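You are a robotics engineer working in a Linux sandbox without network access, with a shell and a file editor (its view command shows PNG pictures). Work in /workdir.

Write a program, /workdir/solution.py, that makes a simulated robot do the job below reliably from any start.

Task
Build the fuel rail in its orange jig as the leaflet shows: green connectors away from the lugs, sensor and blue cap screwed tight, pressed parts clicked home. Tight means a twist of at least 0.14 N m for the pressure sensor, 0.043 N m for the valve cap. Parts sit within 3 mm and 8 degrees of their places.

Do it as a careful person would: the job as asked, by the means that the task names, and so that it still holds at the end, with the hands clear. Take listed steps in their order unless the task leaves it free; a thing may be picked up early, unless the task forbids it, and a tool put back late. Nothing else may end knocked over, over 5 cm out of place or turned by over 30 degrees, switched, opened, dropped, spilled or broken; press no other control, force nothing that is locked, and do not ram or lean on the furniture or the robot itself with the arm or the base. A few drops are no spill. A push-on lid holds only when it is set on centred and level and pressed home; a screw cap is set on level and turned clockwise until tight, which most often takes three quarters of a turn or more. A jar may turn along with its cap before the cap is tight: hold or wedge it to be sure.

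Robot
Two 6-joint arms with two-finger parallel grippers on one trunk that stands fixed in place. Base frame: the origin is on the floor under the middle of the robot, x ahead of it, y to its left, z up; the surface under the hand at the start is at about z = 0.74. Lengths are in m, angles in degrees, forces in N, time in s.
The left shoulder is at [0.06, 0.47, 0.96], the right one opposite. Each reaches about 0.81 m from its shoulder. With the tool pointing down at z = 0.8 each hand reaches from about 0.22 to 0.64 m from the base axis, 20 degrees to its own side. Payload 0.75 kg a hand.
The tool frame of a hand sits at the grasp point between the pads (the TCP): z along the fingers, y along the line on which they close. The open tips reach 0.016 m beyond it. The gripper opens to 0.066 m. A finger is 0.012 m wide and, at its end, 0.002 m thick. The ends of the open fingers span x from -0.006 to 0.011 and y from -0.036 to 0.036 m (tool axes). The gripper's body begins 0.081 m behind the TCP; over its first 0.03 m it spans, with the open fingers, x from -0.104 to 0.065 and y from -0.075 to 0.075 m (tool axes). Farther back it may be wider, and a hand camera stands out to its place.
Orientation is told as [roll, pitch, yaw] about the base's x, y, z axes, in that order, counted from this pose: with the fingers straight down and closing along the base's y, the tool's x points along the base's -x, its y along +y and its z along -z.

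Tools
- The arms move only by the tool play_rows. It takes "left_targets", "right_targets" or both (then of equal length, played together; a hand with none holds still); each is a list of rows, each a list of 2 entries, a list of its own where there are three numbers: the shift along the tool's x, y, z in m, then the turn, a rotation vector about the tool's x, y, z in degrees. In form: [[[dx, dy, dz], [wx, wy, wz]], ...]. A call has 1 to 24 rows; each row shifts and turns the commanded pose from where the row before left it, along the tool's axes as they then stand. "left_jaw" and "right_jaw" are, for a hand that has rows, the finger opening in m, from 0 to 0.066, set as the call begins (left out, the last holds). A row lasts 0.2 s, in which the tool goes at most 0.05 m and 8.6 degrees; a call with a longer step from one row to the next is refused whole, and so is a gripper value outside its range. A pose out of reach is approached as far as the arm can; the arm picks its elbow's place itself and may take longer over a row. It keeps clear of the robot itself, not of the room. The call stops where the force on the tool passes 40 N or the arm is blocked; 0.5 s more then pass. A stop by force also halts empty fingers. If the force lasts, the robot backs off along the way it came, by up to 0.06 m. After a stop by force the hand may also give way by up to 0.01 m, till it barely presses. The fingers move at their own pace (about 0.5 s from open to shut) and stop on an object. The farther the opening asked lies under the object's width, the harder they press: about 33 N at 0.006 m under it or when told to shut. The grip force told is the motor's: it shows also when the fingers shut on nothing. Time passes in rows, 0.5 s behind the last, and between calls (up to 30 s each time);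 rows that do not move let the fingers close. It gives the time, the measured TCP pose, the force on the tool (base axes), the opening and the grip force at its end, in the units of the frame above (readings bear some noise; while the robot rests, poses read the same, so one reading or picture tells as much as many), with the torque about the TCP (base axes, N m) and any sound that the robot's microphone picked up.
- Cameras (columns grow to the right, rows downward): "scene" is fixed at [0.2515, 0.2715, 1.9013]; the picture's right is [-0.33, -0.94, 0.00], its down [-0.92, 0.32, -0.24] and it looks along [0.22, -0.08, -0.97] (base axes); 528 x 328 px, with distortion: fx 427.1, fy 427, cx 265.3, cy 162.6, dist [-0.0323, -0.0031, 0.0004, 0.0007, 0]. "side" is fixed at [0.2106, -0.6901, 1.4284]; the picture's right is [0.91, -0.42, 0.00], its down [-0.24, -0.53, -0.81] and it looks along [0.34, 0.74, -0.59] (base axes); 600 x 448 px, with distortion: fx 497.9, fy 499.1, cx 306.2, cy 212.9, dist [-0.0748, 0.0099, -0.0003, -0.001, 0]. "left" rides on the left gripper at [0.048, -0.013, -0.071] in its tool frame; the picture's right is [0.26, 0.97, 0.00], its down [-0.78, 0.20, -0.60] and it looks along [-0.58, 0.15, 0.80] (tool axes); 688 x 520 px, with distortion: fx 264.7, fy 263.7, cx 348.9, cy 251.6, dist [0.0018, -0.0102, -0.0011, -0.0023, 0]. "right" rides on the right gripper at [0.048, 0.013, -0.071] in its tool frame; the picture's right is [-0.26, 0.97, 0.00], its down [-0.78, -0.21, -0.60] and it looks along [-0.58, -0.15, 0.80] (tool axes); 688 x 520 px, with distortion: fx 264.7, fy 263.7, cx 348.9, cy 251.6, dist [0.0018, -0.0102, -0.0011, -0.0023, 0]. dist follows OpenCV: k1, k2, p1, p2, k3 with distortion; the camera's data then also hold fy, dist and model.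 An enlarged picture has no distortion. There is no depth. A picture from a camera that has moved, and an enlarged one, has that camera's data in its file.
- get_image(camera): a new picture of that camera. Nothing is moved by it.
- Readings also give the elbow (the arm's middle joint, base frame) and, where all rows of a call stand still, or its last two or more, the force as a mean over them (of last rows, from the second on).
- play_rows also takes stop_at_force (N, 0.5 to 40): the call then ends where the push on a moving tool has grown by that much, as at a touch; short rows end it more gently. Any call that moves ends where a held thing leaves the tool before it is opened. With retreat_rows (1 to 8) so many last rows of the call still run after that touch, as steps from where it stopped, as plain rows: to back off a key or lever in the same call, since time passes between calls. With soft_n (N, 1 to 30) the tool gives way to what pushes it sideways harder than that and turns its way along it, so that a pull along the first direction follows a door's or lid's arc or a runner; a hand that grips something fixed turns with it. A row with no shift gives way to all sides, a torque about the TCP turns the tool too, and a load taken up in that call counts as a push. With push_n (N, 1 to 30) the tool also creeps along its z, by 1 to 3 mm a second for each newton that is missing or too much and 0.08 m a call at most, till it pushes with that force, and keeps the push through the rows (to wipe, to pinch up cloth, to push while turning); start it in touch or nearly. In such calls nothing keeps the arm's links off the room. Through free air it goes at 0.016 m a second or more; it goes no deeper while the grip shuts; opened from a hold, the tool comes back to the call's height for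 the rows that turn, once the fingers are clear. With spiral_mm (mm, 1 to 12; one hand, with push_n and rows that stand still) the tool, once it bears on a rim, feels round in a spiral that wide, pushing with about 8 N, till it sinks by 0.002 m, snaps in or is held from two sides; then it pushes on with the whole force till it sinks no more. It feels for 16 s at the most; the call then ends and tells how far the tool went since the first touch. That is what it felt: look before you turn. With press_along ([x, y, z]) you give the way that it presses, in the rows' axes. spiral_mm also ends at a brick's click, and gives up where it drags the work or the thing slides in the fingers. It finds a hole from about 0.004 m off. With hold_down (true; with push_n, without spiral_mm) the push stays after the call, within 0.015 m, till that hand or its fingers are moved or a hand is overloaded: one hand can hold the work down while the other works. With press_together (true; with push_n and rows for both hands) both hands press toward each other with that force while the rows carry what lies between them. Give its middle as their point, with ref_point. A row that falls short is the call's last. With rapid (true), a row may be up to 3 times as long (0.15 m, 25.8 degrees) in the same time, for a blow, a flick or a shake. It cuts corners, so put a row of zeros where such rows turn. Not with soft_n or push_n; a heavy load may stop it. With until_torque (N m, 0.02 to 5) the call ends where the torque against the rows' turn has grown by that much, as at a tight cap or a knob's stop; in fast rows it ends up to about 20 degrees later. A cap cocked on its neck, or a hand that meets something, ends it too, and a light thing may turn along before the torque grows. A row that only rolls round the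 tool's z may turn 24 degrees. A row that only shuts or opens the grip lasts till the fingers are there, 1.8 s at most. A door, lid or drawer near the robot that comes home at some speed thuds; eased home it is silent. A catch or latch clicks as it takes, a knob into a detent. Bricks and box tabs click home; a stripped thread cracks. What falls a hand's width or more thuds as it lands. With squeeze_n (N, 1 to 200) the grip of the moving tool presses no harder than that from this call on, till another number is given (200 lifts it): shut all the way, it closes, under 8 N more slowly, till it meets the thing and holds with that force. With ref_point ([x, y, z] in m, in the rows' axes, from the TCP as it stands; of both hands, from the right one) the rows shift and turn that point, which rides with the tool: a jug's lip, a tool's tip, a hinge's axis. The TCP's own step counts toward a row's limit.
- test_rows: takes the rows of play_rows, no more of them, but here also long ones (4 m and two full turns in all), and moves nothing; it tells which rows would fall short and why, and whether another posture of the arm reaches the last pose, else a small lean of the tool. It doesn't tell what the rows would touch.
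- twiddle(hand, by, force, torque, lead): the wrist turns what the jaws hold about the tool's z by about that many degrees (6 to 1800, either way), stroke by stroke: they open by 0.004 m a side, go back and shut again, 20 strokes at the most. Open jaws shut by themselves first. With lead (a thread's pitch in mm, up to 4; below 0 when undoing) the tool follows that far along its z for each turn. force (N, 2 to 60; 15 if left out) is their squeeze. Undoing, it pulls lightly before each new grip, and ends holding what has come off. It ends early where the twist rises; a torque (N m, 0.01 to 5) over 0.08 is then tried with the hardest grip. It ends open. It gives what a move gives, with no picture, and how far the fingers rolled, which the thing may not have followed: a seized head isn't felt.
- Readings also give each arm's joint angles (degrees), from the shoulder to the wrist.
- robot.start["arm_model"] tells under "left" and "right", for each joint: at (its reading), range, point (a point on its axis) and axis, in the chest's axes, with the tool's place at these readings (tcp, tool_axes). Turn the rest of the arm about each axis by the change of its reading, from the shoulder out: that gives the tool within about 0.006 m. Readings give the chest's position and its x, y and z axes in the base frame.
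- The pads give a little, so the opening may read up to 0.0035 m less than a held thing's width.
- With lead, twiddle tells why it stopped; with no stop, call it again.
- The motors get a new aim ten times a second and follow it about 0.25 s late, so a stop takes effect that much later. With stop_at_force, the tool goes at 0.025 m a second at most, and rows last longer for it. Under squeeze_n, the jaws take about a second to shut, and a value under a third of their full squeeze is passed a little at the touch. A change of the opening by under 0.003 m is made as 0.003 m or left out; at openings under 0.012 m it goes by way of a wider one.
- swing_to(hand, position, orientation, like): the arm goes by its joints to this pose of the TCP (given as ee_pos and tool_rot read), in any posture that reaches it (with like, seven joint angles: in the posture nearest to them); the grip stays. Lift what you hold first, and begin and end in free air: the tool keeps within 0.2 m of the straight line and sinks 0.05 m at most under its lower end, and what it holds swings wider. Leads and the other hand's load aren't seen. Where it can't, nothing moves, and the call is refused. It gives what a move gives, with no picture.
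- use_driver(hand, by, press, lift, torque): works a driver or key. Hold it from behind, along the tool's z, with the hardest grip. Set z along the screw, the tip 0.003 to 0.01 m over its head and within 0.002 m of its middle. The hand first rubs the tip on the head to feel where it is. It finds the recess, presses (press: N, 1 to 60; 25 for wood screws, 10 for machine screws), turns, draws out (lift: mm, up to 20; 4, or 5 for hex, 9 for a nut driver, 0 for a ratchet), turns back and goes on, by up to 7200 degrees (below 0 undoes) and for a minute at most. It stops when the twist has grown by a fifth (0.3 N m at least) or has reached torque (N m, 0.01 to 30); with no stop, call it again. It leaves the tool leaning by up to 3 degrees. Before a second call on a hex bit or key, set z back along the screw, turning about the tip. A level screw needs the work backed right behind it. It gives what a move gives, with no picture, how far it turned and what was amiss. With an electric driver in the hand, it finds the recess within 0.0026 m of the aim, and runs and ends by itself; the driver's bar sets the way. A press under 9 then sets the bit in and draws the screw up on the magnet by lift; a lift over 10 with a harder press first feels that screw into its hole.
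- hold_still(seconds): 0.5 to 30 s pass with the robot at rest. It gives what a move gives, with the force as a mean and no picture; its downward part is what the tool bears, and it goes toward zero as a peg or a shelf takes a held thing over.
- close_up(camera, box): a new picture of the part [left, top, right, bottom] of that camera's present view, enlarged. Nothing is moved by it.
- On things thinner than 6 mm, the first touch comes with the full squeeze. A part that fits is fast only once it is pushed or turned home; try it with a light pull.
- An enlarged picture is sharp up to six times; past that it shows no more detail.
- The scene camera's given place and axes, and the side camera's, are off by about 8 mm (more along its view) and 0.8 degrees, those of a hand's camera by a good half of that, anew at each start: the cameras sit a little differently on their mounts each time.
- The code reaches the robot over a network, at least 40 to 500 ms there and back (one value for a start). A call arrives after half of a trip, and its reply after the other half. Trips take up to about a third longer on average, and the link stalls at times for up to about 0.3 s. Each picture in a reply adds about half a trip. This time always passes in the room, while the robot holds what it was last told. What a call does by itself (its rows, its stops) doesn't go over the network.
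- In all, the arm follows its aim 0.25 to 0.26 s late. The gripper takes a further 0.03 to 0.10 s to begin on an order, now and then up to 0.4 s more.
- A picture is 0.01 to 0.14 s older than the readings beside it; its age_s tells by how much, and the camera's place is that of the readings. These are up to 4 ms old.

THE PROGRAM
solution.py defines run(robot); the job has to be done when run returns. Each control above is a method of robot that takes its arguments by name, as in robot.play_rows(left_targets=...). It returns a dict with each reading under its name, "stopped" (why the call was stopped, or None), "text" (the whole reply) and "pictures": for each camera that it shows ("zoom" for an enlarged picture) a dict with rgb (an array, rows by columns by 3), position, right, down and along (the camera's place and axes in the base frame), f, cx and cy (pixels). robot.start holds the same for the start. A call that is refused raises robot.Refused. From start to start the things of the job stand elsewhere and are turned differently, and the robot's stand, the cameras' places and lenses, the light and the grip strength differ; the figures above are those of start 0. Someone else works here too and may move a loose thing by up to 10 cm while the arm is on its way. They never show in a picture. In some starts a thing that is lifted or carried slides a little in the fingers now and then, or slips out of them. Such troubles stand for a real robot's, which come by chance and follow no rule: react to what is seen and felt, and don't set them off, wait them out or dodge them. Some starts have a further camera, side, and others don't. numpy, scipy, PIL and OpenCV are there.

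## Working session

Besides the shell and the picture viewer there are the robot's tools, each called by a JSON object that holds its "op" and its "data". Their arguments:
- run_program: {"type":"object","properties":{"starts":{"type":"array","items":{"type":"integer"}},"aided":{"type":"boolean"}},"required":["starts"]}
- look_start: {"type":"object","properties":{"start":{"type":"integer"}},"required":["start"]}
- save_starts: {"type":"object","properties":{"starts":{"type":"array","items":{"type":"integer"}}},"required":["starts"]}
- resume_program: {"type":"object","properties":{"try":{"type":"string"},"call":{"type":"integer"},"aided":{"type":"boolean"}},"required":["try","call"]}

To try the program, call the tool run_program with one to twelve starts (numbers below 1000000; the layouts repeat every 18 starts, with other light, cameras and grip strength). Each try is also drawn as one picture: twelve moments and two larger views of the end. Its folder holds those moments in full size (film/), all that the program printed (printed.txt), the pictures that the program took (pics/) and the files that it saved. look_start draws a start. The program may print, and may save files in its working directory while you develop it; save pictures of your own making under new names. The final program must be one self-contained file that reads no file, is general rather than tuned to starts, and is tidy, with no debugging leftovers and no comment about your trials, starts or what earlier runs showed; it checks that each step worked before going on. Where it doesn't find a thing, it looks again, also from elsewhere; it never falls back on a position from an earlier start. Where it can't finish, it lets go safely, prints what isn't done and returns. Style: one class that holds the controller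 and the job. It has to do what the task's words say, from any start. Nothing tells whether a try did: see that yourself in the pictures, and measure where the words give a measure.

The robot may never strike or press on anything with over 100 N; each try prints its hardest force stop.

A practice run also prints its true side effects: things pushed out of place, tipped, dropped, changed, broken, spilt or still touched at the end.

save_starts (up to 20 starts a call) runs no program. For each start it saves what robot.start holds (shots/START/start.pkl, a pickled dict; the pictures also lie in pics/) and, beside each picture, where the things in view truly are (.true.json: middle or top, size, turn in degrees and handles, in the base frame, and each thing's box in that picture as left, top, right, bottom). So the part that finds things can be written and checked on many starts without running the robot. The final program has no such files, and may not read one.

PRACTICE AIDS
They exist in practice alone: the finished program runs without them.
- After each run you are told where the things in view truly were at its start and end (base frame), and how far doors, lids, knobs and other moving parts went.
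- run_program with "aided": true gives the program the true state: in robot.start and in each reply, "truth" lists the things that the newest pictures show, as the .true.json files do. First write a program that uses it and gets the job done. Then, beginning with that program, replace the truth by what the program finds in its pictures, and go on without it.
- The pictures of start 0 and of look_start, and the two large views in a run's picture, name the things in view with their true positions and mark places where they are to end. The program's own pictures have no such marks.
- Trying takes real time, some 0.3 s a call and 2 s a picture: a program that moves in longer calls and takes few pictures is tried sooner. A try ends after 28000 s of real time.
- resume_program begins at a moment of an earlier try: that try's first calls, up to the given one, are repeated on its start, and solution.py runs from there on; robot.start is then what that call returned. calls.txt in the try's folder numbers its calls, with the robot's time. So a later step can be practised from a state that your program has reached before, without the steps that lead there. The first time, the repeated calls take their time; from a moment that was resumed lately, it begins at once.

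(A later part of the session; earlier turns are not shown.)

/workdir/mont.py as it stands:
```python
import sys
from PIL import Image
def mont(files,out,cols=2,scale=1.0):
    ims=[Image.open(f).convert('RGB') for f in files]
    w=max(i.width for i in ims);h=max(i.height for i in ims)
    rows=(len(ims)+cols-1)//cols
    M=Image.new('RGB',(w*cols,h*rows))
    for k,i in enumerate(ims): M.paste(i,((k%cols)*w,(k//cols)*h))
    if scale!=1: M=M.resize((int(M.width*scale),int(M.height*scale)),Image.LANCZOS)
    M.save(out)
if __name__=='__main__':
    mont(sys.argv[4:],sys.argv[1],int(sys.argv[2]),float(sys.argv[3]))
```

View /workdir/tmp/a.png

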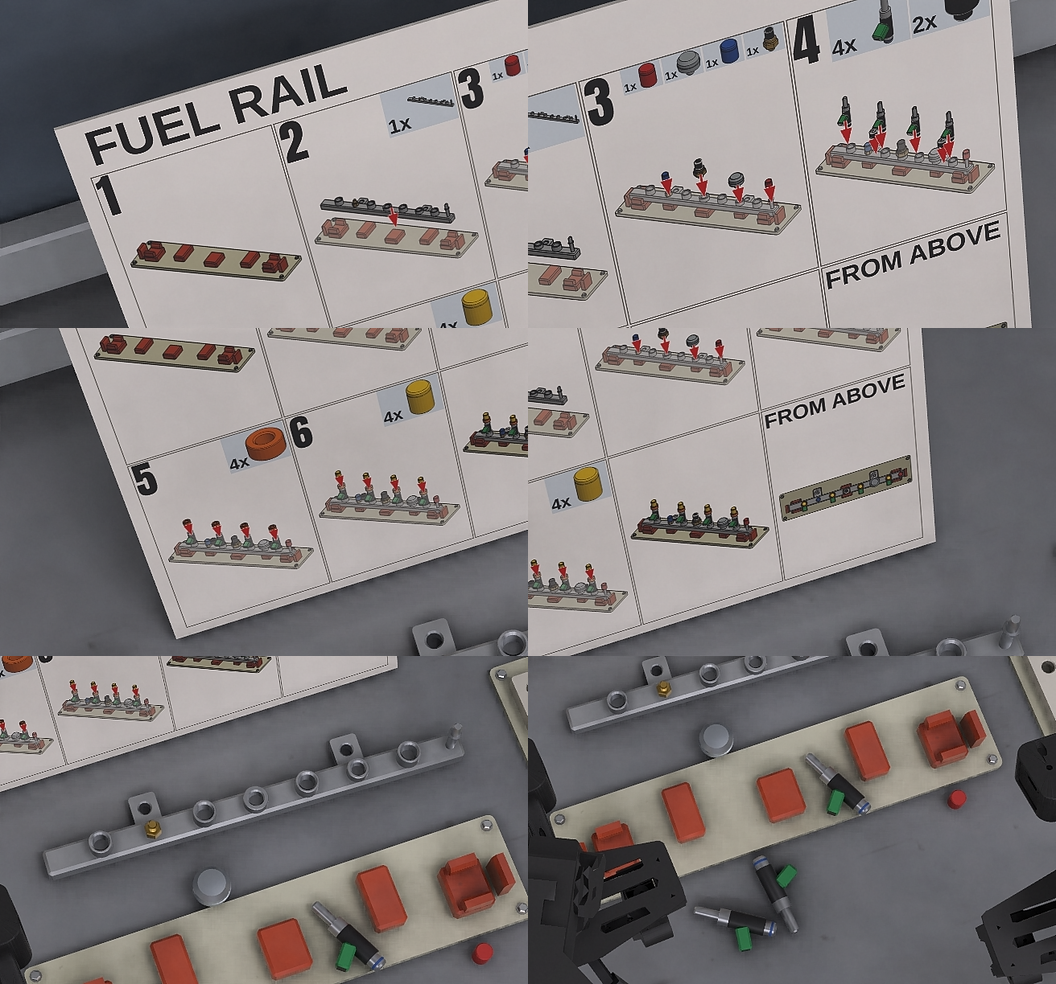

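View /workdir/tmp/b.png

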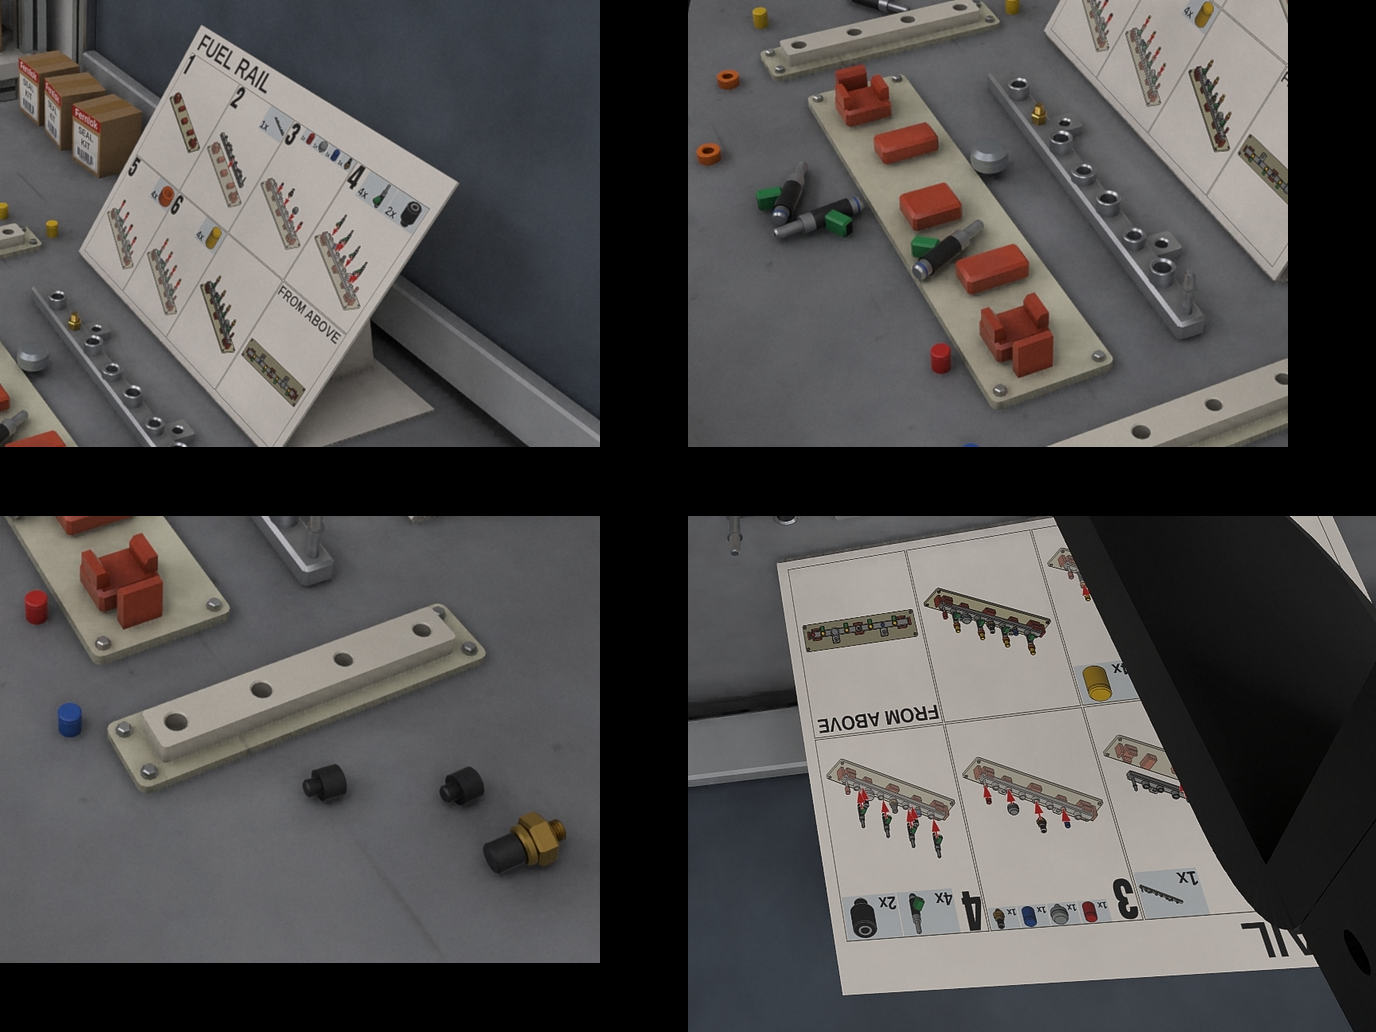

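```bash
cd /workdir; python3 - <<'EOF'
import pickle,json,glob,numpy as np
from PIL import Image
for s in range(18):
    d=pickle.load(open(f'shots/{s}/start.pkl','rb'))
    th={}
    for f in glob.glob(f'shots/{s}/pics/*.true.json'):
        for t in json.load(open(f))['things']:
            th[(t['name'],tuple(t['centre']))]=t
    print('START',s,list(d['pictures']),d['left_ee_pos'],d['right_ee_pos'],d['chest position'], np.round(d['pictures']['scene']['position'],2), d['pictures']['scene']['rgb'].shape,d['pictures']['left']['rgb'].shape, d['pictures']['left']['f'])
    by={}
    for (n,c),t in sorted(th.items()):
        by.setdefault(n,[]).append('(%.2f %.2f %.3f y%d t%d)'%(*c,t['yaw'],t['tilt']))
    if s<6:
      for n in by: print('   ',n,' '.join(by[n]))
    else:
      print('   ',' '.join(n.split()[-1]+':'+','.join(x.split()[-1][1:-1] for x in by[n]) for n in by), by['fuel rail'])
    Image.fromarray(d['pictures']['scene']['rgb']).save(f'tmp/sc{s}.png')
EOF
python3 mont.py tmp/a.png 3 1 tmp/sc[1-9].png
```

```text
START 0 ['scene', 'right', 'left', 'side'] [0.3855, 0.3096, 1.05] [0.2895, -0.0153, 1.0396] [0.0, -0.0001, 0.9599] [0.25 0.27 1.9 ] (328, 528, 3) (520, 688, 3) 264.7
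    cushion ring (0.30 0.50 0.745 y-59 t0) (0.36 0.27 0.745 y109 t0) (0.41 0.38 0.745 y162 t0) (0.42 0.63 0.745 y-69 t0)
    fuel injector (0.40 0.19 0.748 y147 t90) (0.42 0.13 0.748 y-84 t90) (0.49 0.05 0.756 y116 t90) (0.60 0.46 0.748 y35 t90)
    fuel rail (0.65 0.08 0.769 y-92 t0)
    mounting bush (0.61 -0.29 0.749 y-178 t90)
    nozzle cap (0.30 0.19 0.749 y174 t0) (0.47 0.47 0.749 y-146 t0) (0.68 0.46 0.749 y116 t0) (0.72 0.39 0.749 y-104 t0)
    pressure sensor (0.62 -0.34 0.752 y-95 t98)
    pulse damper (0.58 0.14 0.756 y-104 t0)
START 1 ['scene', 'right', 'left', 'side'] [0.316, 0.1609, 1.0604] [0.3745, -0.185, 1.0013] [0.0, 0.0001, 0.96] [ 0.07 -0.67  1.22] (328, 528, 3) (520, 688, 3) 264.7
    cushion ring (0.35 0.01 0.745 y-109 t0) (0.47 0.28 0.745 y-174 t0) (0.60 0.36 0.745 y-126 t0) (0.71 0.34 0.745 y21 t0)
    fuel injector (0.46 0.40 0.748 y53 t90) (0.61 0.36 0.756 y-25 t72) (0.65 0.23 0.751 y93 t90) (0.67 0.14 0.748 y49 t90)
    fuel rail (0.61 -0.10 0.769 y-85 t0)
    mounting bush (0.47 -0.10 0.757 y-45 t90)
    nozzle cap (0.32 0.30 0.749 y48 t0) (0.38 0.22 0.749 y-84 t0) (0.44 0.09 0.749 y139 t0) (0.58 0.13 0.749 y121 t0)
    pressure sensor (0.46 -0.05 0.755 y135 t83)
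    pulse damper (0.39 -0.08 0.756 y119 t0)
START 2 ['scene', 'right', 'left', 'side'] [0.4003, 0.1951, 0.9907] [0.3253, -0.1401, 1.0534] [-0.0001, -0.0002, 0.9601] [0.19 0.25 1.88] (328, 528, 3) (520, 688, 3) 264.7
    cushion ring (0.38 0.10 0.745 y160 t0) (0.51 0.44 0.745 y75 t0) (0.57 0.39 0.745 y162 t0) (0.65 0.28 0.745 y-80 t0)
    fuel injector (0.32 0.21 0.748 y-167 t90) (0.46 0.43 0.748 y-29 t90) (0.48 -0.07 0.756 y-174 t90) (0.52 0.07 0.754 y-6 t90)
    fuel rail (0.32 -0.13 0.769 y83 t0)
    mounting bush (0.46 0.00 0.757 y-146 t90)
    nozzle cap (0.40 0.18 0.749 y133 t0) (0.48 0.30 0.749 y152 t0) (0.54 0.28 0.749 y179 t0) (0.62 0.36 0.749 y0 t0)
    pressure sensor (0.51 -0.23 0.760 y141 t112)
    pulse damper (0.71 -0.38 0.756 y86 t90)
START 3 ['scene', 'right', 'left', 'side'] [0.3183, 0.156, 1.0675] [0.3343, -0.1167, 1.0195] [-0.0001, -0.0001, 0.96] [ 0.66 -0.14  1.87] (328, 528, 3) (520, 688, 3) 264.7
    cushion ring (0.29 0.00 0.745 y-7 t0) (0.34 0.25 0.745 y99 t0) (0.52 0.18 0.745 y116 t0) (0.61 0.29 0.745 y96 t0)
    fuel injector (0.43 0.08 0.751 y7 t90) (0.44 -0.10 0.756 y-75 t90) (0.65 0.18 0.752 y78 t82) (0.72 0.27 0.748 y103 t90)
    fuel rail (0.60 -0.10 0.769 y-94 t0)
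    mounting bush (0.55 -0.27 0.749 y151 t90)
    nozzle cap (0.27 0.20 0.749 y138 t0) (0.43 0.23 0.749 y83 t0) (0.49 0.34 0.749 y33 t0) (0.67 0.25 0.749 y-31 t0)
    pressure sensor (0.51 -0.61 0.752 y62 t98)
    pulse damper (0.36 -0.39 0.756 y-144 t0)
START 4 ['scene', 'right', 'left', 'side'] [0.2835, 0.062, 1.0557] [0.4366, -0.2984, 1.0379] [-0.0002, -0.0002, 0.9599] [0.14 0.69 1.46] (328, 528, 3) (520, 688, 3) 264.7
    cushion ring (0.44 0.30 0.745 y-33 t0) (0.53 -0.20 0.745 y10 t0) (0.61 0.25 0.745 y-27 t0) (0.68 0.16 0.745 y154 t0)
    fuel injector (0.44 0.06 0.759 y87 t74) (0.51 0.28 0.748 y56 t90) (0.68 0.14 0.748 y25 t96) (0.69 0.31 0.748 y-67 t90)
    fuel rail (0.59 -0.15 0.769 y-90 t0)
    mounting bush (0.45 -0.55 0.749 y71 t90)
    nozzle cap (0.28 0.08 0.749 y150 t0) (0.34 -0.09 0.749 y35 t0) (0.39 0.04 0.749 y-83 t0) (0.53 0.06 0.749 y-133 t0)
    pressure sensor (0.49 -0.32 0.760 y-10 t98)
    pulse damper (0.66 -0.42 0.756 y160 t0)
START 5 ['scene', 'right', 'left', 'side'] [0.3466, 0.2345, 1.0715] [0.2842, -0.0589, 1.0526] [0.0, 0.0001, 0.96] [ 0.23 -0.1   1.83] (328, 528, 3) (520, 688, 3) 264.7
    cushion ring (0.28 0.48 0.745 y124 t0) (0.35 0.19 0.745 y117 t0) (0.38 0.52 0.745 y110 t0) (0.57 0.04 0.745 y4 t0)
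    fuel injector (0.61 0.50 0.748 y-67 t90) (0.61 0.45 0.748 y127 t96) (0.70 0.40 0.751 y28 t90) (0.70 0.55 0.748 y-60 t90)
    fuel rail (0.66 0.14 0.769 y-89 t0)
    mounting bush (0.42 -0.11 0.749 y61 t90)
    nozzle cap (0.36 0.45 0.749 y93 t0) (0.43 0.26 0.749 y-19 t0) (0.53 0.34 0.749 y-120 t0) (0.60 0.25 0.749 y-172 t0)
    pressure sensor (0.41 0.04 0.752 y-100 t98)
    pulse damper (0.55 -0.06 0.764 y43 t0)
START 6 ['scene', 'right', 'left', 'side'] [0.3367, 0.1098, 0.9864] [0.3185, -0.1553, 1.029] [-0.0, -0.0, 0.9601] [ 0.06 -0.94  1.83] (328, 528, 3) (520, 688, 3) 264.7
    ring:0,0,0,0 injector:90,90,90,90 rail:0 bush:90 cap:0,0,0,0 sensor:99 damper:0 ['(0.59 -0.22 0.769 y-93 t0)']
START 7 ['scene', 'right', 'left', 'side'] [0.3424, 0.2413, 1.0785] [0.3429, -0.0887, 1.0291] [-0.0001, -0.0001, 0.96] [ 0.11 -0.81  1.38] (328, 528, 3) (520, 688, 3) 264.7
    ring:0,0,0,0 injector:90,90,90,90 rail:0 bush:90 cap:0,0,0,0 sensor:98 damper:180 ['(0.58 -0.08 0.769 y-88 t0)']
START 8 ['scene', 'right', 'left', 'side'] [0.4669, 0.3184, 0.9902] [0.3415, -0.0928, 0.9944] [0.0, 0.0001, 0.96] [0.24 0.15 1.82] (328, 528, 3) (520, 688, 3) 264.7
    ring:0,0,0,0 injector:90,90,78,90 rail:0 bush:90 cap:0,0,0,0 sensor:98 damper:0 ['(0.59 0.05 0.769 y-90 t0)']
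START 9 ['scene', 'right', 'left', 'side'] [0.3461, 0.311, 1.0562] [0.3928, -0.6164, 1.0316] [-0.0001, 0.0001, 0.9601] [0.22 0.87 1.61] (328, 528, 3) (520, 688, 3) 264.7
    ring:0,0,0,0 injector:90,90,90,90 rail:0 bush:90 cap:0,0,0,0 sensor:98 damper:90 ['(0.63 0.07 0.769 y-100 t0)']
START 10 ['scene', 'right', 'left', 'side'] [0.3338, 0.1182, 1.0313] [0.3289, -0.1314, 1.0603] [0.0, -0.0001, 0.9598] [ 0.13 -0.32  1.86] (328, 528, 3) (520, 688, 3) 264.7
    ring:0,0,0,0 injector:90,90,90,90 rail:0 bush:90 cap:0,0,0,0 sensor:98 damper:0 ['(0.65 -0.17 0.769 y91 t0)']
START 11 ['scene', 'right', 'left', 'side'] [0.3535, 0.3111, 1.0148] [0.3492, -0.0563, 0.9873] [-0.0, -0.0, 0.9599] [0.04 0.56 1.67] (328, 528, 3) (520, 688, 3) 264.7
    ring:0,0,0,0 injector:90,90,90,78 rail:0 bush:90 cap:0,0,0,0 sensor:99 damper:0 ['(0.60 0.03 0.769 y-84 t0)']
START 12 ['scene', 'right', 'left', 'side'] [0.3644, 0.2059, 1.0327] [0.3263, -0.139, 1.0475] [0.0001, -0.0002, 0.9601] [0.03 0.76 1.24] (328, 528, 3) (520, 688, 3) 264.7
    ring:0,0,0,0 injector:87,90,90,90 rail:0 bush:90 cap:0,0,0,0 sensor:98 damper:0 ['(0.60 -0.04 0.769 y-89 t0)']
START 13 ['scene', 'right', 'left', 'side'] [0.3672, 0.2002, 1.0024] [0.3936, -0.1397, 0.9632] [0.0002, -0.0001, 0.9599] [ 0.21 -0.08  1.89] (328, 528, 3) (520, 688, 3) 264.7
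    ring:0,0,0,0 injector:90,90,101,90 rail:0 bush:90 cap:0,0,0,0 sensor:98 damper:0 ['(0.58 -0.11 0.769 y80 t0)']
START 14 ['scene', 'right', 'left', 'side'] [0.3461, 0.0759, 1.0355] [0.318, -0.1574, 1.0859] [0.0, 0.0, 0.9599] [ 0.08 -0.89  1.46] (328, 528, 3) (520, 688, 3) 264.7
    ring:0,0,0,0 injector:90,90,90,90 rail:0 bush:90 cap:0,0,0,0 sensor:98 damper:0 ['(0.64 -0.20 0.769 y-94 t0)']
START 15 ['scene', 'right', 'left', 'side'] [0.3273, 0.2606, 1.0646] [0.3491, -0.0569, 0.9626] [-0.0001, -0.0002, 0.9598] [0.71 0.18 1.84] (328, 528, 3) (520, 688, 3) 264.7
    ring:0,0,0,0 injector:90,74,90,90 rail:0 bush:89 cap:0,0,0,0 sensor:98 damper:0 ['(0.62 0.10 0.769 y-89 t0)']
START 16 ['scene', 'right', 'left', 'side'] [0.3522, 0.0327, 0.9615] [0.3984, -0.2663, 1.0314] [-0.0001, -0.0001, 0.96] [ 0.09 -1.09  1.12] (328, 528, 3) (520, 688, 3) 264.7
    ring:0,0,0,0 injector:90,90,90,90 rail:0 bush:90 cap:0,0,0,0 sensor:98 damper:0 ['(0.61 -0.19 0.769 y-88 t0)']
START 17 ['scene', 'right', 'left', 'side'] [0.382, 0.1698, 0.9649] [0.3887, -0.2209, 1.0298] [-0.0, 0.0, 0.96] [ 0.3  -0.95  1.46] (328, 528, 3) (520, 688, 3) 264.7
    ring:0,0,0,0 injector:90,90,90,101 rail:0 bush:90 cap:0,0,0,0 sensor:99 damper:0 ['(0.58 -0.20 0.769 y-90 t0)']
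```

View /workdir/tmp/a.png

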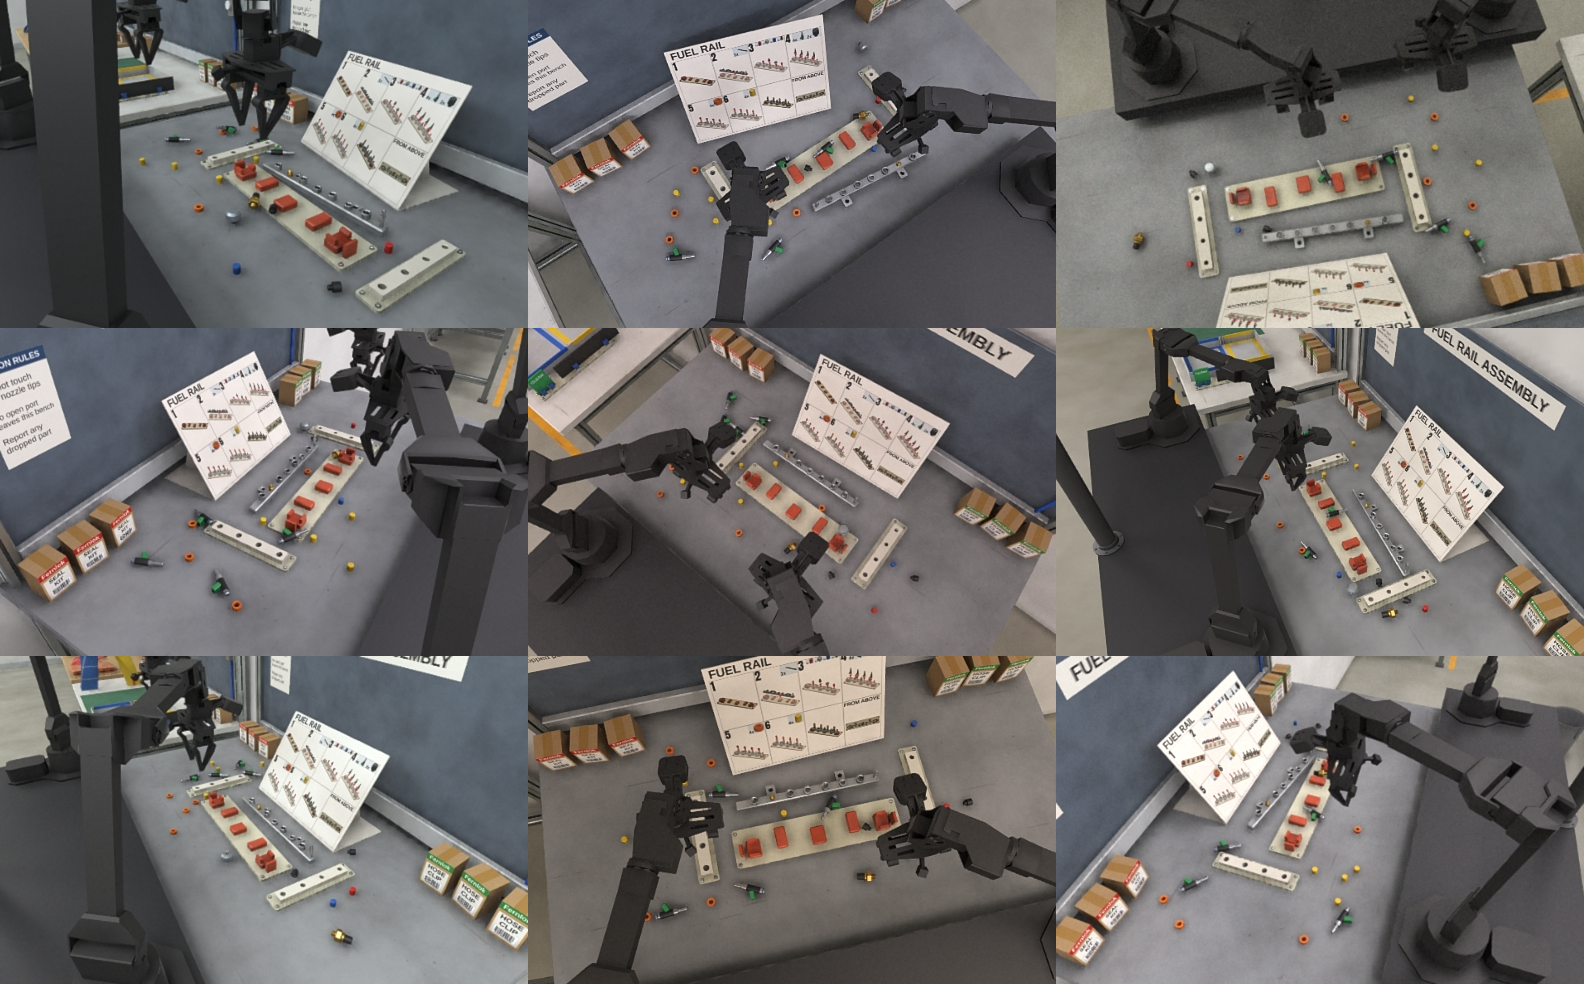

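```bash
cd /workdir
cat > solution.py <<'EOF'
import numpy as np, time, os, sys, pickle
from scipy.spatial.transform import Rotation as Rot
def show(tag,r):
    print(tag, list(r.get('pictures',{})), '|', r['text'].replace('\n','; '))
def run(robot):
    print(os.getcwd(), os.listdir('.'), os.cpu_count(), sys.version, os.path.exists('/workdir/mont.py'))
    t=time.time()
    r=robot.play_rows(left_targets=[[[0,0,0.01],[0,0,0]]]*3); show('rows',r); print(time.time()-t); t=time.time()
    r=robot.play_rows(left_targets=[[[0,0,0.0],[0,0,0]]]*3); show('rows0',r); print(time.time()-t); t=time.time()
    r=robot.hold_still(seconds=1); show('hold',r); print(time.time()-t); t=time.time()
    r=robot.swing_to(hand='left',position=[0.45,0.3,0.95],orientation=[0,0,0]); show('swing',r); print(time.time()-t); t=time.time()
    r=robot.test_rows(left_targets=[[[-0.4,0,0.0],[0,0,0]]]); show('test',r); print(time.time()-t); t=time.time()
    r=robot.get_image(camera='left'); show('img',r); print(time.time()-t); t=time.time()
    r=robot.close_up(camera='left',box=[200,100,500,300]); show('zoom',r); print(time.time()-t); t=time.time()
    print({k:(v if k!='rgb' else v.shape) for k,v in r['pictures']['zoom'].items()})
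    r=robot.swing_to(hand='left',position=[0.45,0.3,0.95],orientation=[0,20,0]); show('swing',r); print(time.time()-t); t=time.time()
    r=robot.swing_to(hand='left',position=[0.45,0.3,0.95],orientation=[20,20,40]); show('swing',r); print(time.time()-t); t=time.time()
    r=robot.get_image(camera='left'); print({k:(v if k!='rgb' else v.shape) for k,v in r['pictures']['left'].items()})
    r=robot.swing_to(hand='left',position=[0.45,0.3,0.95],orientation=[0,0,0])
    r=robot.play_rows(left_targets=[[[0,0,0.0],[0,0,0]]],left_jaw=0.0); show('shut',r); print(time.time()-t); t=time.time()
    r=robot.get_image(camera='left')
    r=robot.play_rows(left_targets=[[[0,0,0.0],[0,0,0]]],left_jaw=0.02); show('20',r); print(time.time()-t); t=time.time()
    r=robot.get_image(camera='left')
EOF
```

```text
(no output)
```

{"op": "run_program", "data": {"starts": [0]}}

```text
start 0: the program ran to its end; ended at 17 s after 15 calls; force stops 0; side effects: none; picture: runs/003_start0/film.png
truly, at the start (base frame, m): fuel rail middle [0.651, 0.078, 0.769], turned -92.0 degrees; cushion ring middle [0.419, 0.633, 0.745], turned -69.0 degrees; nozzle cap middle [0.299, 0.193, 0.749], turned 174.0 degrees; cushion ring middle [0.304, 0.501, 0.745], turned -59.0 degrees; nozzle cap middle [0.716, 0.389, 0.749], turned -104.0 degrees; cushion ring middle [0.407, 0.381, 0.745], turned 162.0 degrees; nozzle cap middle [0.467, 0.475, 0.749], turned -146.0 degrees; cushion ring middle [0.358, 0.268, 0.745], turned 109.0 degrees; nozzle cap middle [0.678, 0.458, 0.749], turned 116.0 degrees; fuel injector middle [0.4, 0.186, 0.748], turned 147.0 degrees; fuel injector middle [0.495, 0.054, 0.756], turned 116.0 degrees; fuel injector middle [0.597, 0.461, 0.748],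 turned 35.0 degrees; fuel injector middle [0.419, 0.126, 0.748], turned -84.0 degrees; pressure sensor middle [0.621, -0.342, 0.752], turned -95.0 degrees; pulse damper middle [0.577, 0.14, 0.756], turned -104.0 degrees; mounting bush middle [0.612, -0.294, 0.749], turned -178.0 degrees
truly, at the end (base frame, m): fuel rail middle [0.651, 0.078, 0.769], turned -92.0 degrees; cushion ring middle [0.419, 0.633, 0.745], turned -69.0 degrees; nozzle cap middle [0.299, 0.193, 0.749], turned 174.0 degrees; cushion ring middle [0.304, 0.501, 0.745], turned -59.0 degrees; nozzle cap middle [0.716, 0.389, 0.749], turned -104.0 degrees; cushion ring middle [0.407, 0.381, 0.745], turned 162.0 degrees; nozzle cap middle [0.467, 0.475, 0.749], turned -146.0 degrees; cushion ring middle [0.358, 0.268, 0.745], turned 109.0 degrees; nozzle cap middle [0.678, 0.458, 0.749], turned 116.0 degrees; fuel injector middle [0.4, 0.186, 0.748], turned 147.0 degrees; fuel injector middle [0.495, 0.054, 0.756], turned 116.0 degrees; fuel injector middle [0.597, 0.461, 0.748], turned 35.0 degrees; fuel injector middle [0.419, 0.126, 0.748], turned -84.0 degrees; pressure sensor middle [0.621, -0.342, 0.752], turned -95.0 degrees; pulse damper middle [0.577, 0.14, 0.756], turned -104.0 degrees; mounting bush middle [0.612, -0.294, 0.749], turned -178.0 degrees
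4, -0.0156, 1.0393]; right_tool_rot: [-0.8, 0.5, 0.0]; right_wrist_force: [1.3, 2.7, 0.9]; right_torque: [-0.04, -0.01, -0.01]; right_grip_width: 0.0659; right_finger_force: 0.0; right_joint angles: [63.2, 34.7, 0.0, 42.6, 0.2, 103.7, 63.1]; right_elbow: [0.159, -0.274, 1.173]; chest position: [0.0, -0.0001, 0.9599]; chest axes: [[1.0, 0.0, 0.0], [0.0, 1.0, 0.0], [0.0, 0.0, 1.0]]
1.2937161922454834
{'position': array([0.4545, 0.2573, 1.0199]), 'right': array([-0.6775,  0.6127,  0.4068]), 'down': array([0.734 , 0.5978, 0.3224]), 'along': array([-0.0456,  0.517 , -0.8547]), 'f': 264.7, 'cx': 348.9, 'cy': 251.6, 'fy': 263.7, 'dist': array([ 0.0018, -0.0102, -0.0011, -0.0023,  0.    ]), 'model': 'radial', 'age_s': 0.078, 'rgb': (520, 688, 3)}
shut [] | clock: 14.6; left_ee_pos: [0.4487, 0.3004, 0.9333]; left_tool_rot: [0.9, 2.1, 0.2]; left_wrist_force: [15.7, -7.2, -0.3]; left_mean force: [15.92, -7.06, -0.21]; left_torque: [0.23, 0.26, 0.01]; left_grip_width: 0.0; left_finger_force: 25.7; left_joint angles: [23.5, 17.6, 0.0, 90.8, 0.1, 73.9, 23.7]; left_elbow: [0.1949, 0.4111, 1.2281]; right_ee_pos: [0.2894, -0.0156, 1.0393]; right_tool_rot: [-0.8, 0.5, 0.0]; right_wrist_force: [0.9, 2.2, 0.9]; right_mean force: [0.67, 1.85, 0.64]; right_torque: [-0.03, -0.03, -0.04]; right_grip_width: 0.0659; right_finger_force: 0.2; right_joint angles: [63.1, 34.7, 0.0, 42.6, 0.2, 103.7, 63.1]; right_elbow: [0.159, -0.274, 1.173]; left joints allow a turn about the tool's z of: [190.0, -150.0]; chest position: [0.0, -0.0001, 0.9599]; chest axes: [[1.0, 0.0, 0.0], [0.0, 1.0, 0.0], [0.0, 0.0, 1.0]]
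4.0603578090667725
20 [] | clock: 16.5; left_ee_pos: [0.4487, 0.3009, 0.9335]; left_tool_rot: [0.9, 2.0, 0.2]; left_wrist_force: [15.6, -6.8, -0.9]; left_mean force: [15.3, -6.29, -0.18]; left_torque: [0.05, 0.34, -0.02]; left_grip_width: 0.0198; left_finger_force: 0.2; left_joint angles: [23.5, 17.6, 0.0, 90.9, 0.0, 73.8, 23.7]; left_elbow: [0.1949, 0.4111, 1.2281]; right_ee_pos: [0.2894, -0.0157, 1.0393]; right_tool_rot: [-0.8, 0.5, 0.0]; right_wrist_force: [0.2, 1.3, 0.9]; right_mean force: [0.54, 1.54, 0.69]; right_torque: [-0.04, -0.05, -0.02]; right_grip_width: 0.0659; right_finger_force: 0.1; right_joint angles: [63.1, 34.7, 0.0, 42.7, 0.2, 103.7, 63.1]; right_elbow: [0.159, -0.274, 1.173]; left joints allow a turn about the tool's z of: [190.0, -150.0]; chest position: [0.0, -0.0001, 0.9599]; chest axes: [[1.0, 0.0, 0.0], [0.0, 1.0, 0.0], [0.0, 0.0, 1.0]]
2.584589719772339
```

```bash
cd /workdir; sed -e 's/right_ee_pos.*right_elbow: [^;]*;//' -e 's/chest position.*//' runs/003_start0/printed.txt | head -22; ls runs/003_start0/pics; cat runs/003_start0/calls.txt | tr '\n' ';'; P=runs/003_start0/pics; python3 mont.py tmp/a.png 2 1 $P/*_left.png
```

```text
/workdir/runs/003_start0 ['.link', 'solution.py', 'printed.txt', 'pics'] 2 3.13.15 (main, Aug  5 2026, 12:25:43) [GCC 15.3.0] True
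rows [] | clock: 1.4; left_ee_pos: [0.3851, 0.3099, 1.0245]; left_tool_rot: [0.1, 0.2, -0.1]; left_wrist_force: [5.7, -1.5, 6.3]; left_torque: [0.07, 0.29, 0.03]; left_grip_width: 0.0659; left_finger_force: 0.0; left_joint angles: [26.2, 1.1, 0.0, 95.5, 0.0, 83.7, 26.1]; left_elbow: [0.1186, 0.4411, 1.2589];  left joints allow a turn about the tool's z of: [200.0, -140.0]; 
0.8279504776000977
rows0 [] | clock: 2.9; left_ee_pos: [0.3849, 0.3099, 1.024]; left_tool_rot: [0.2, 0.3, -0.1]; left_wrist_force: [5.1, -2.3, 5.4]; left_mean force: [4.36, -1.71, 5.52]; left_torque: [0.09, 0.29, -0.04]; left_grip_width: 0.0659; left_finger_force: 0.1; left_joint angles: [26.2, 1.1, 0.0, 95.6, 0.0, 83.6, 26.1]; left_elbow: [0.1186, 0.4411, 1.2589];  left joints allow a turn about the tool's z of: [200.0, -140.0]; 
0.6246373653411865
hold [] | clock: 4.7; left_ee_pos: [0.3848, 0.3101, 1.0235]; left_tool_rot: [0.2, 0.3, -0.1]; left_wrist_force: [3.6, -2.9, 4.4]; left_mean force: [4.54, -1.89, 5.46]; left_torque: [0.07, 0.3, 0.02]; left_grip_width: 0.0659; left_finger_force: 0.0; left_joint angles: [26.2, 1.1, 0.0, 95.7, 0.0, 83.6, 26.1]; left_elbow: [0.1186, 0.4411, 1.2589];  
0.8072032928466797
swing [] | clock: 6.1; left_ee_pos: [0.4445, 0.3008, 0.9454]; left_tool_rot: [0.5, 0.9, -0.1]; left_wrist_force: [-13.4, 5.1, -2.2]; left_torque: [0.07, 0.31, 0.03]; left_grip_width: 0.0659; left_finger_force: 0.0; left_joint angles: [23.8, 15.4, 0.0, 91.7, 0.0, 74.0, 23.7]; left_elbow: [0.186, 0.415, 1.233];  
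1.1294300556182861
test [] | left hand would fall short: row 1 (row 1: the arm is stretched; short by 0.24 m and 0.0 degrees; no clear posture reaches the last pose from here)
1.2035470008850098
img ['left'] | taken
1.6321334838867188
zoom ['zoom'] | 2.29 times; it has an f, cx and cy of its own
1.4298501014709473
{'position': array([0.3989, 0.2869, 1.017 ]), 'right': array([-0.255 ,  0.9669,  0.0106]), 'down': array([0.7848, 0.2006, 0.5864]), 'along': array([ 0.5649,  0.1578, -0.81  ]), 'f': 605.8, 'cx': 339.5, 'cy': 376.6, 'age_s': 0.098, 'rgb': (516, 688, 3)}
swing [] | clock: 9.2; left_ee_pos: [0.4472, 0.3009, 0.9448]; left_tool_rot: [0.6, 20.5, 0.4]; left_wrist_force: [-17.1, 6.6, -3.4]; left_torque: [0.0, -0.3, 0.01]; left_grip_width: 0.0659; left_finger_force: 0.0; left_joint angles: [20.5, 28.4, 0.0, 73.8, 6.6, 97.3, 20.4]; left_elbow: [0.2429, 0.4019, 1.1961];  
1.589111328125
swing [] | clock: 10.8; left_ee_pos: [0.4486, 0.3009, 0.9445]; left_tool_rot: [20.5, 20.3, 40.1]; left_wrist_force: [-18.6, 6.9, -3.1]; left_torque: [-0.04, -0.32, 0.01]; left_grip_width: 0.0659; left_finger_force: 0.0; left_joint angles: [20.5, 34.9, 0.0, 65.1, 6.7, 107.8, 57.3]; left_elbow: [0.2669, 0.393, 1.172];  
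1.2937161922454834
{'position': array([0.4545, 0.2573, 1.0199]), 'right': array([-0.6775,  0.6127,  0.4068]), 'down': array([0.734 , 0.5978, 0.3224]), 'along': array([-0.0456,  0.517 , -0.8547]), 'f': 264.7, 'cx': 348.9, 'cy': 251.6, 'fy': 263.7, 'dist': array([ 0.0018, -0.0102, -0.0011, -0.0023,  0.    ]), 'model': 'radial', 'age_s': 0.078, 'rgb': (520, 688, 3)}
shut [] | clock: 14.6; left_ee_pos: [0.4487, 0.3004, 0.9333]; left_tool_rot: [0.9, 2.1, 0.2]; left_wrist_force: [15.7, -7.2, -0.3]; left_mean force: [15.92, -7.06, -0.21]; left_torque: [0.23, 0.26, 0.01]; left_grip_width: 0.0; left_finger_force: 25.7; left_joint angles: [23.5, 17.6, 0.0, 90.8, 0.1, 73.9, 23.7]; left_elbow: [0.1949, 0.4111, 1.2281];  left joints allow a turn about the tool's z of: [190.0, -150.0]; 
000_left.json
000_left.png
000_right.json
000_right.png
000_scene.json
000_scene.png
000_side.json
000_side.png
007_left.json
007_left.png
008_zoom.json
008_zoom.png
011_left.json
011_left.png
015_left.json
015_left.png
018_left.json
018_left.png
1 1.4 s play_rows;2 2.9 s play_rows;3 4.7 s hold_still;4 6.1 s swing_to;5 6.5 s test_rows;6 6.9 s get_image;7 7.5 s close_up;8 9.2 s swing_to;9 10.8 s swing_to;10 11.2 s get_image;11 13.1 s swing_to;12 14.6 s play_rows;13 15.0 s get_image;14 16.5 s play_rows;15 16.9 s get_image;
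```

View /workdir/tmp/a.png

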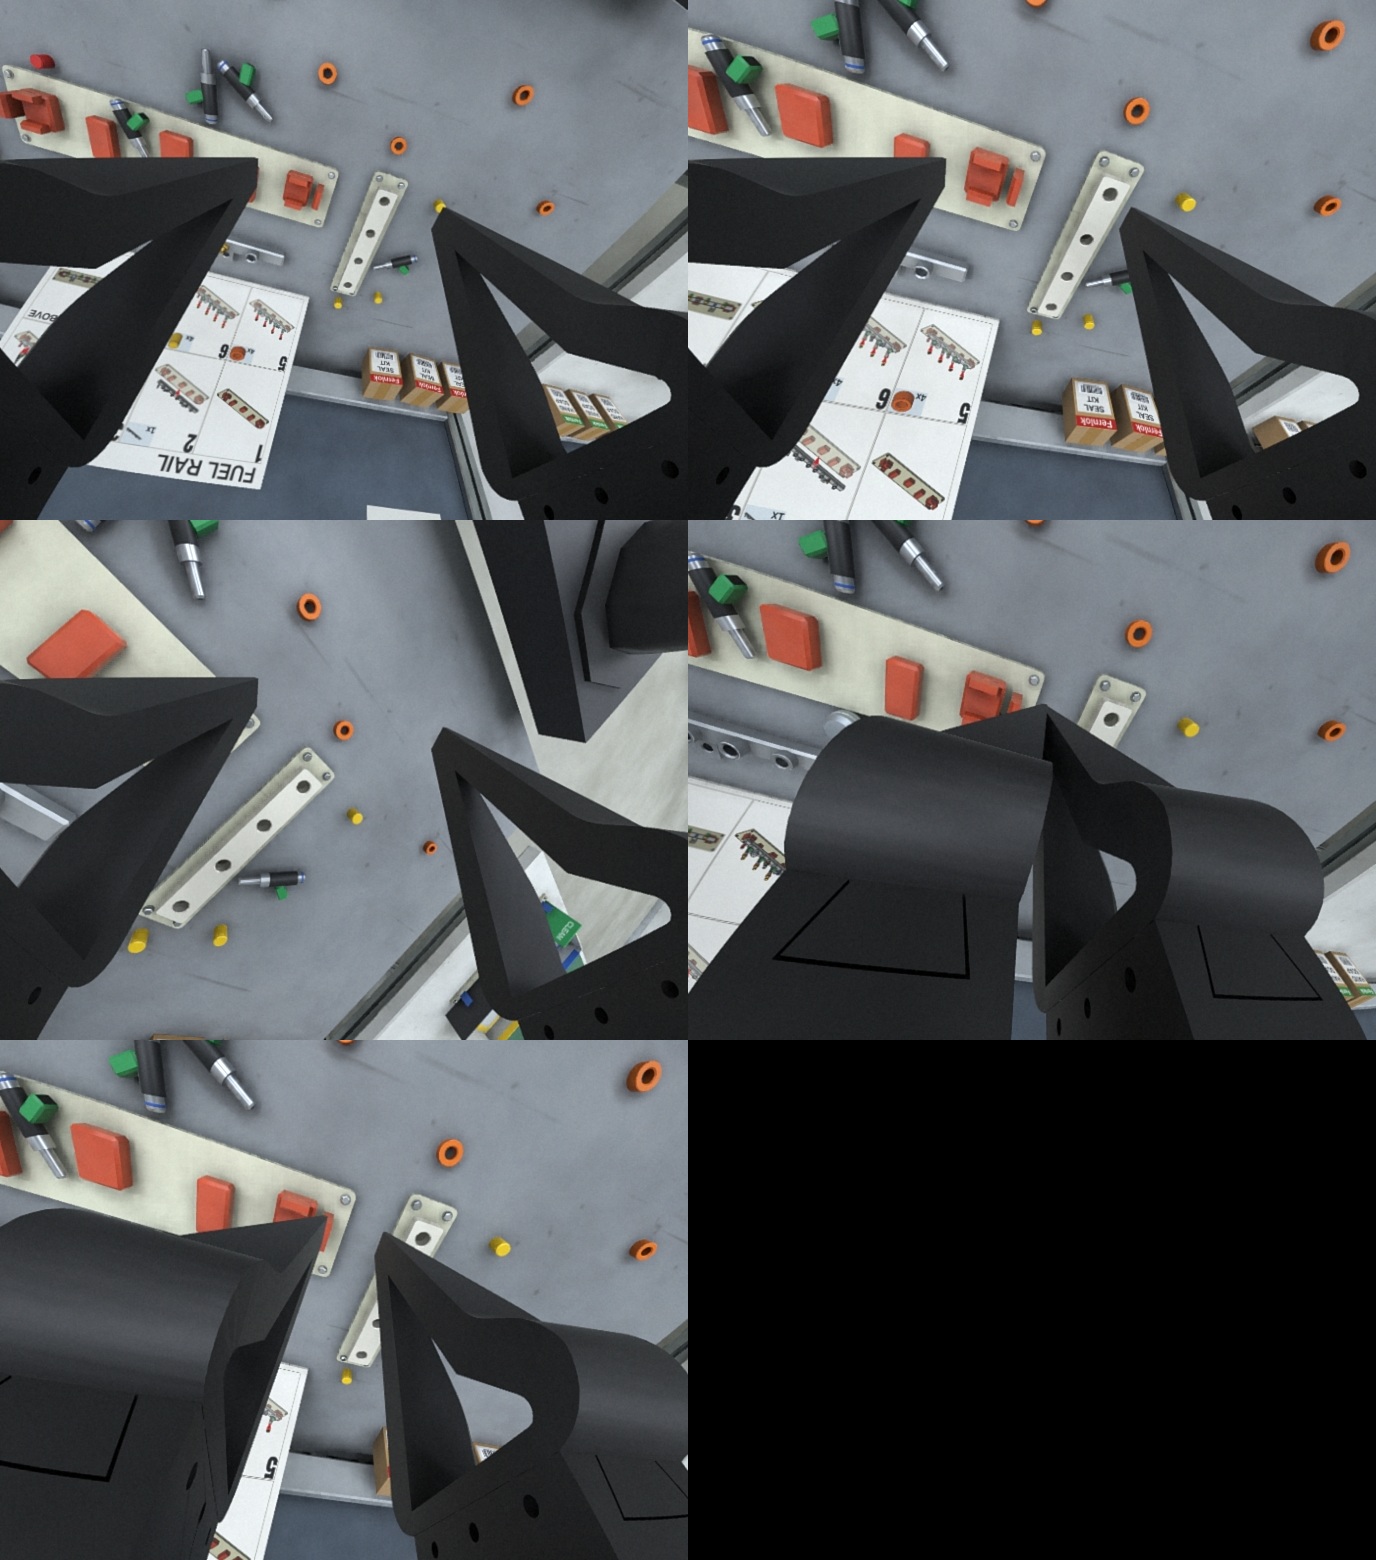

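```bash
cd /workdir; cat > tmp/ortho.py <<'EOF'
import pickle,json,glob,numpy as np,cv2
def proj(p,P):
    d=P-p['position']; x=d@p['right']; y=d@p['down']; z=d@p['along']; x=x/z;y=y/z
    k=p.get('dist')
    if k is not None:
        r2=x*x+y*y; g=1+k[0]*r2+k[1]*r2*r2
        x,y=x*g+2*k[2]*x*y+k[3]*(r2+2*x*x), y*g+k[2]*(r2+2*y*y)+2*k[3]*x*y
    return np.stack([x*p['f']+p['cx'],y*p.get('fy',p['f'])+p['cy']],-1)
ims=[]
for s in range(18):
    d=pickle.load(open(f'shots/{s}/start.pkl','rb'))
    res=0.0028
    X,Y=np.meshgrid(np.arange(0.85,0.15,-res),np.arange(0.7,-0.7,-res),indexing='ij')
    P=np.stack([X,Y,X*0+0.75],-1)
    out=[]
    for c in ('scene','side'):
        p=d['pictures'][c]; uv=proj(p,P).astype(np.float32)
        out.append(cv2.remap(p['rgb'],uv[...,0],uv[...,1],cv2.INTER_LINEAR))
    a,b=out
    if d['pictures']['side']['position'][2]>d['pictures']['scene']['position'][2]: a,b=b,a
    dark=cv2.dilate((cv2.blur(a.max(2),(5,5))<60).astype(np.uint8),np.ones((3,3)))>0
    a[dark]=b[dark]
    for sy in (0.47,-0.47): cv2.circle(a,(int((0.7-sy)/res),int((0.85-0.06)/res)),int(0.6/res),(0,255,255),1)
    cv2.putText(a,str(s),(5,20),0,0.7,(255,255,0),2)
    ims.append(a)
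M=np.vstack([np.hstack(ims[i:i+3]) for i in range(0,18,3)])
cv2.imwrite('tmp/a.png',M[...,::-1])
EOF
python3 tmp/ortho.py
```

```text
(no output)
```

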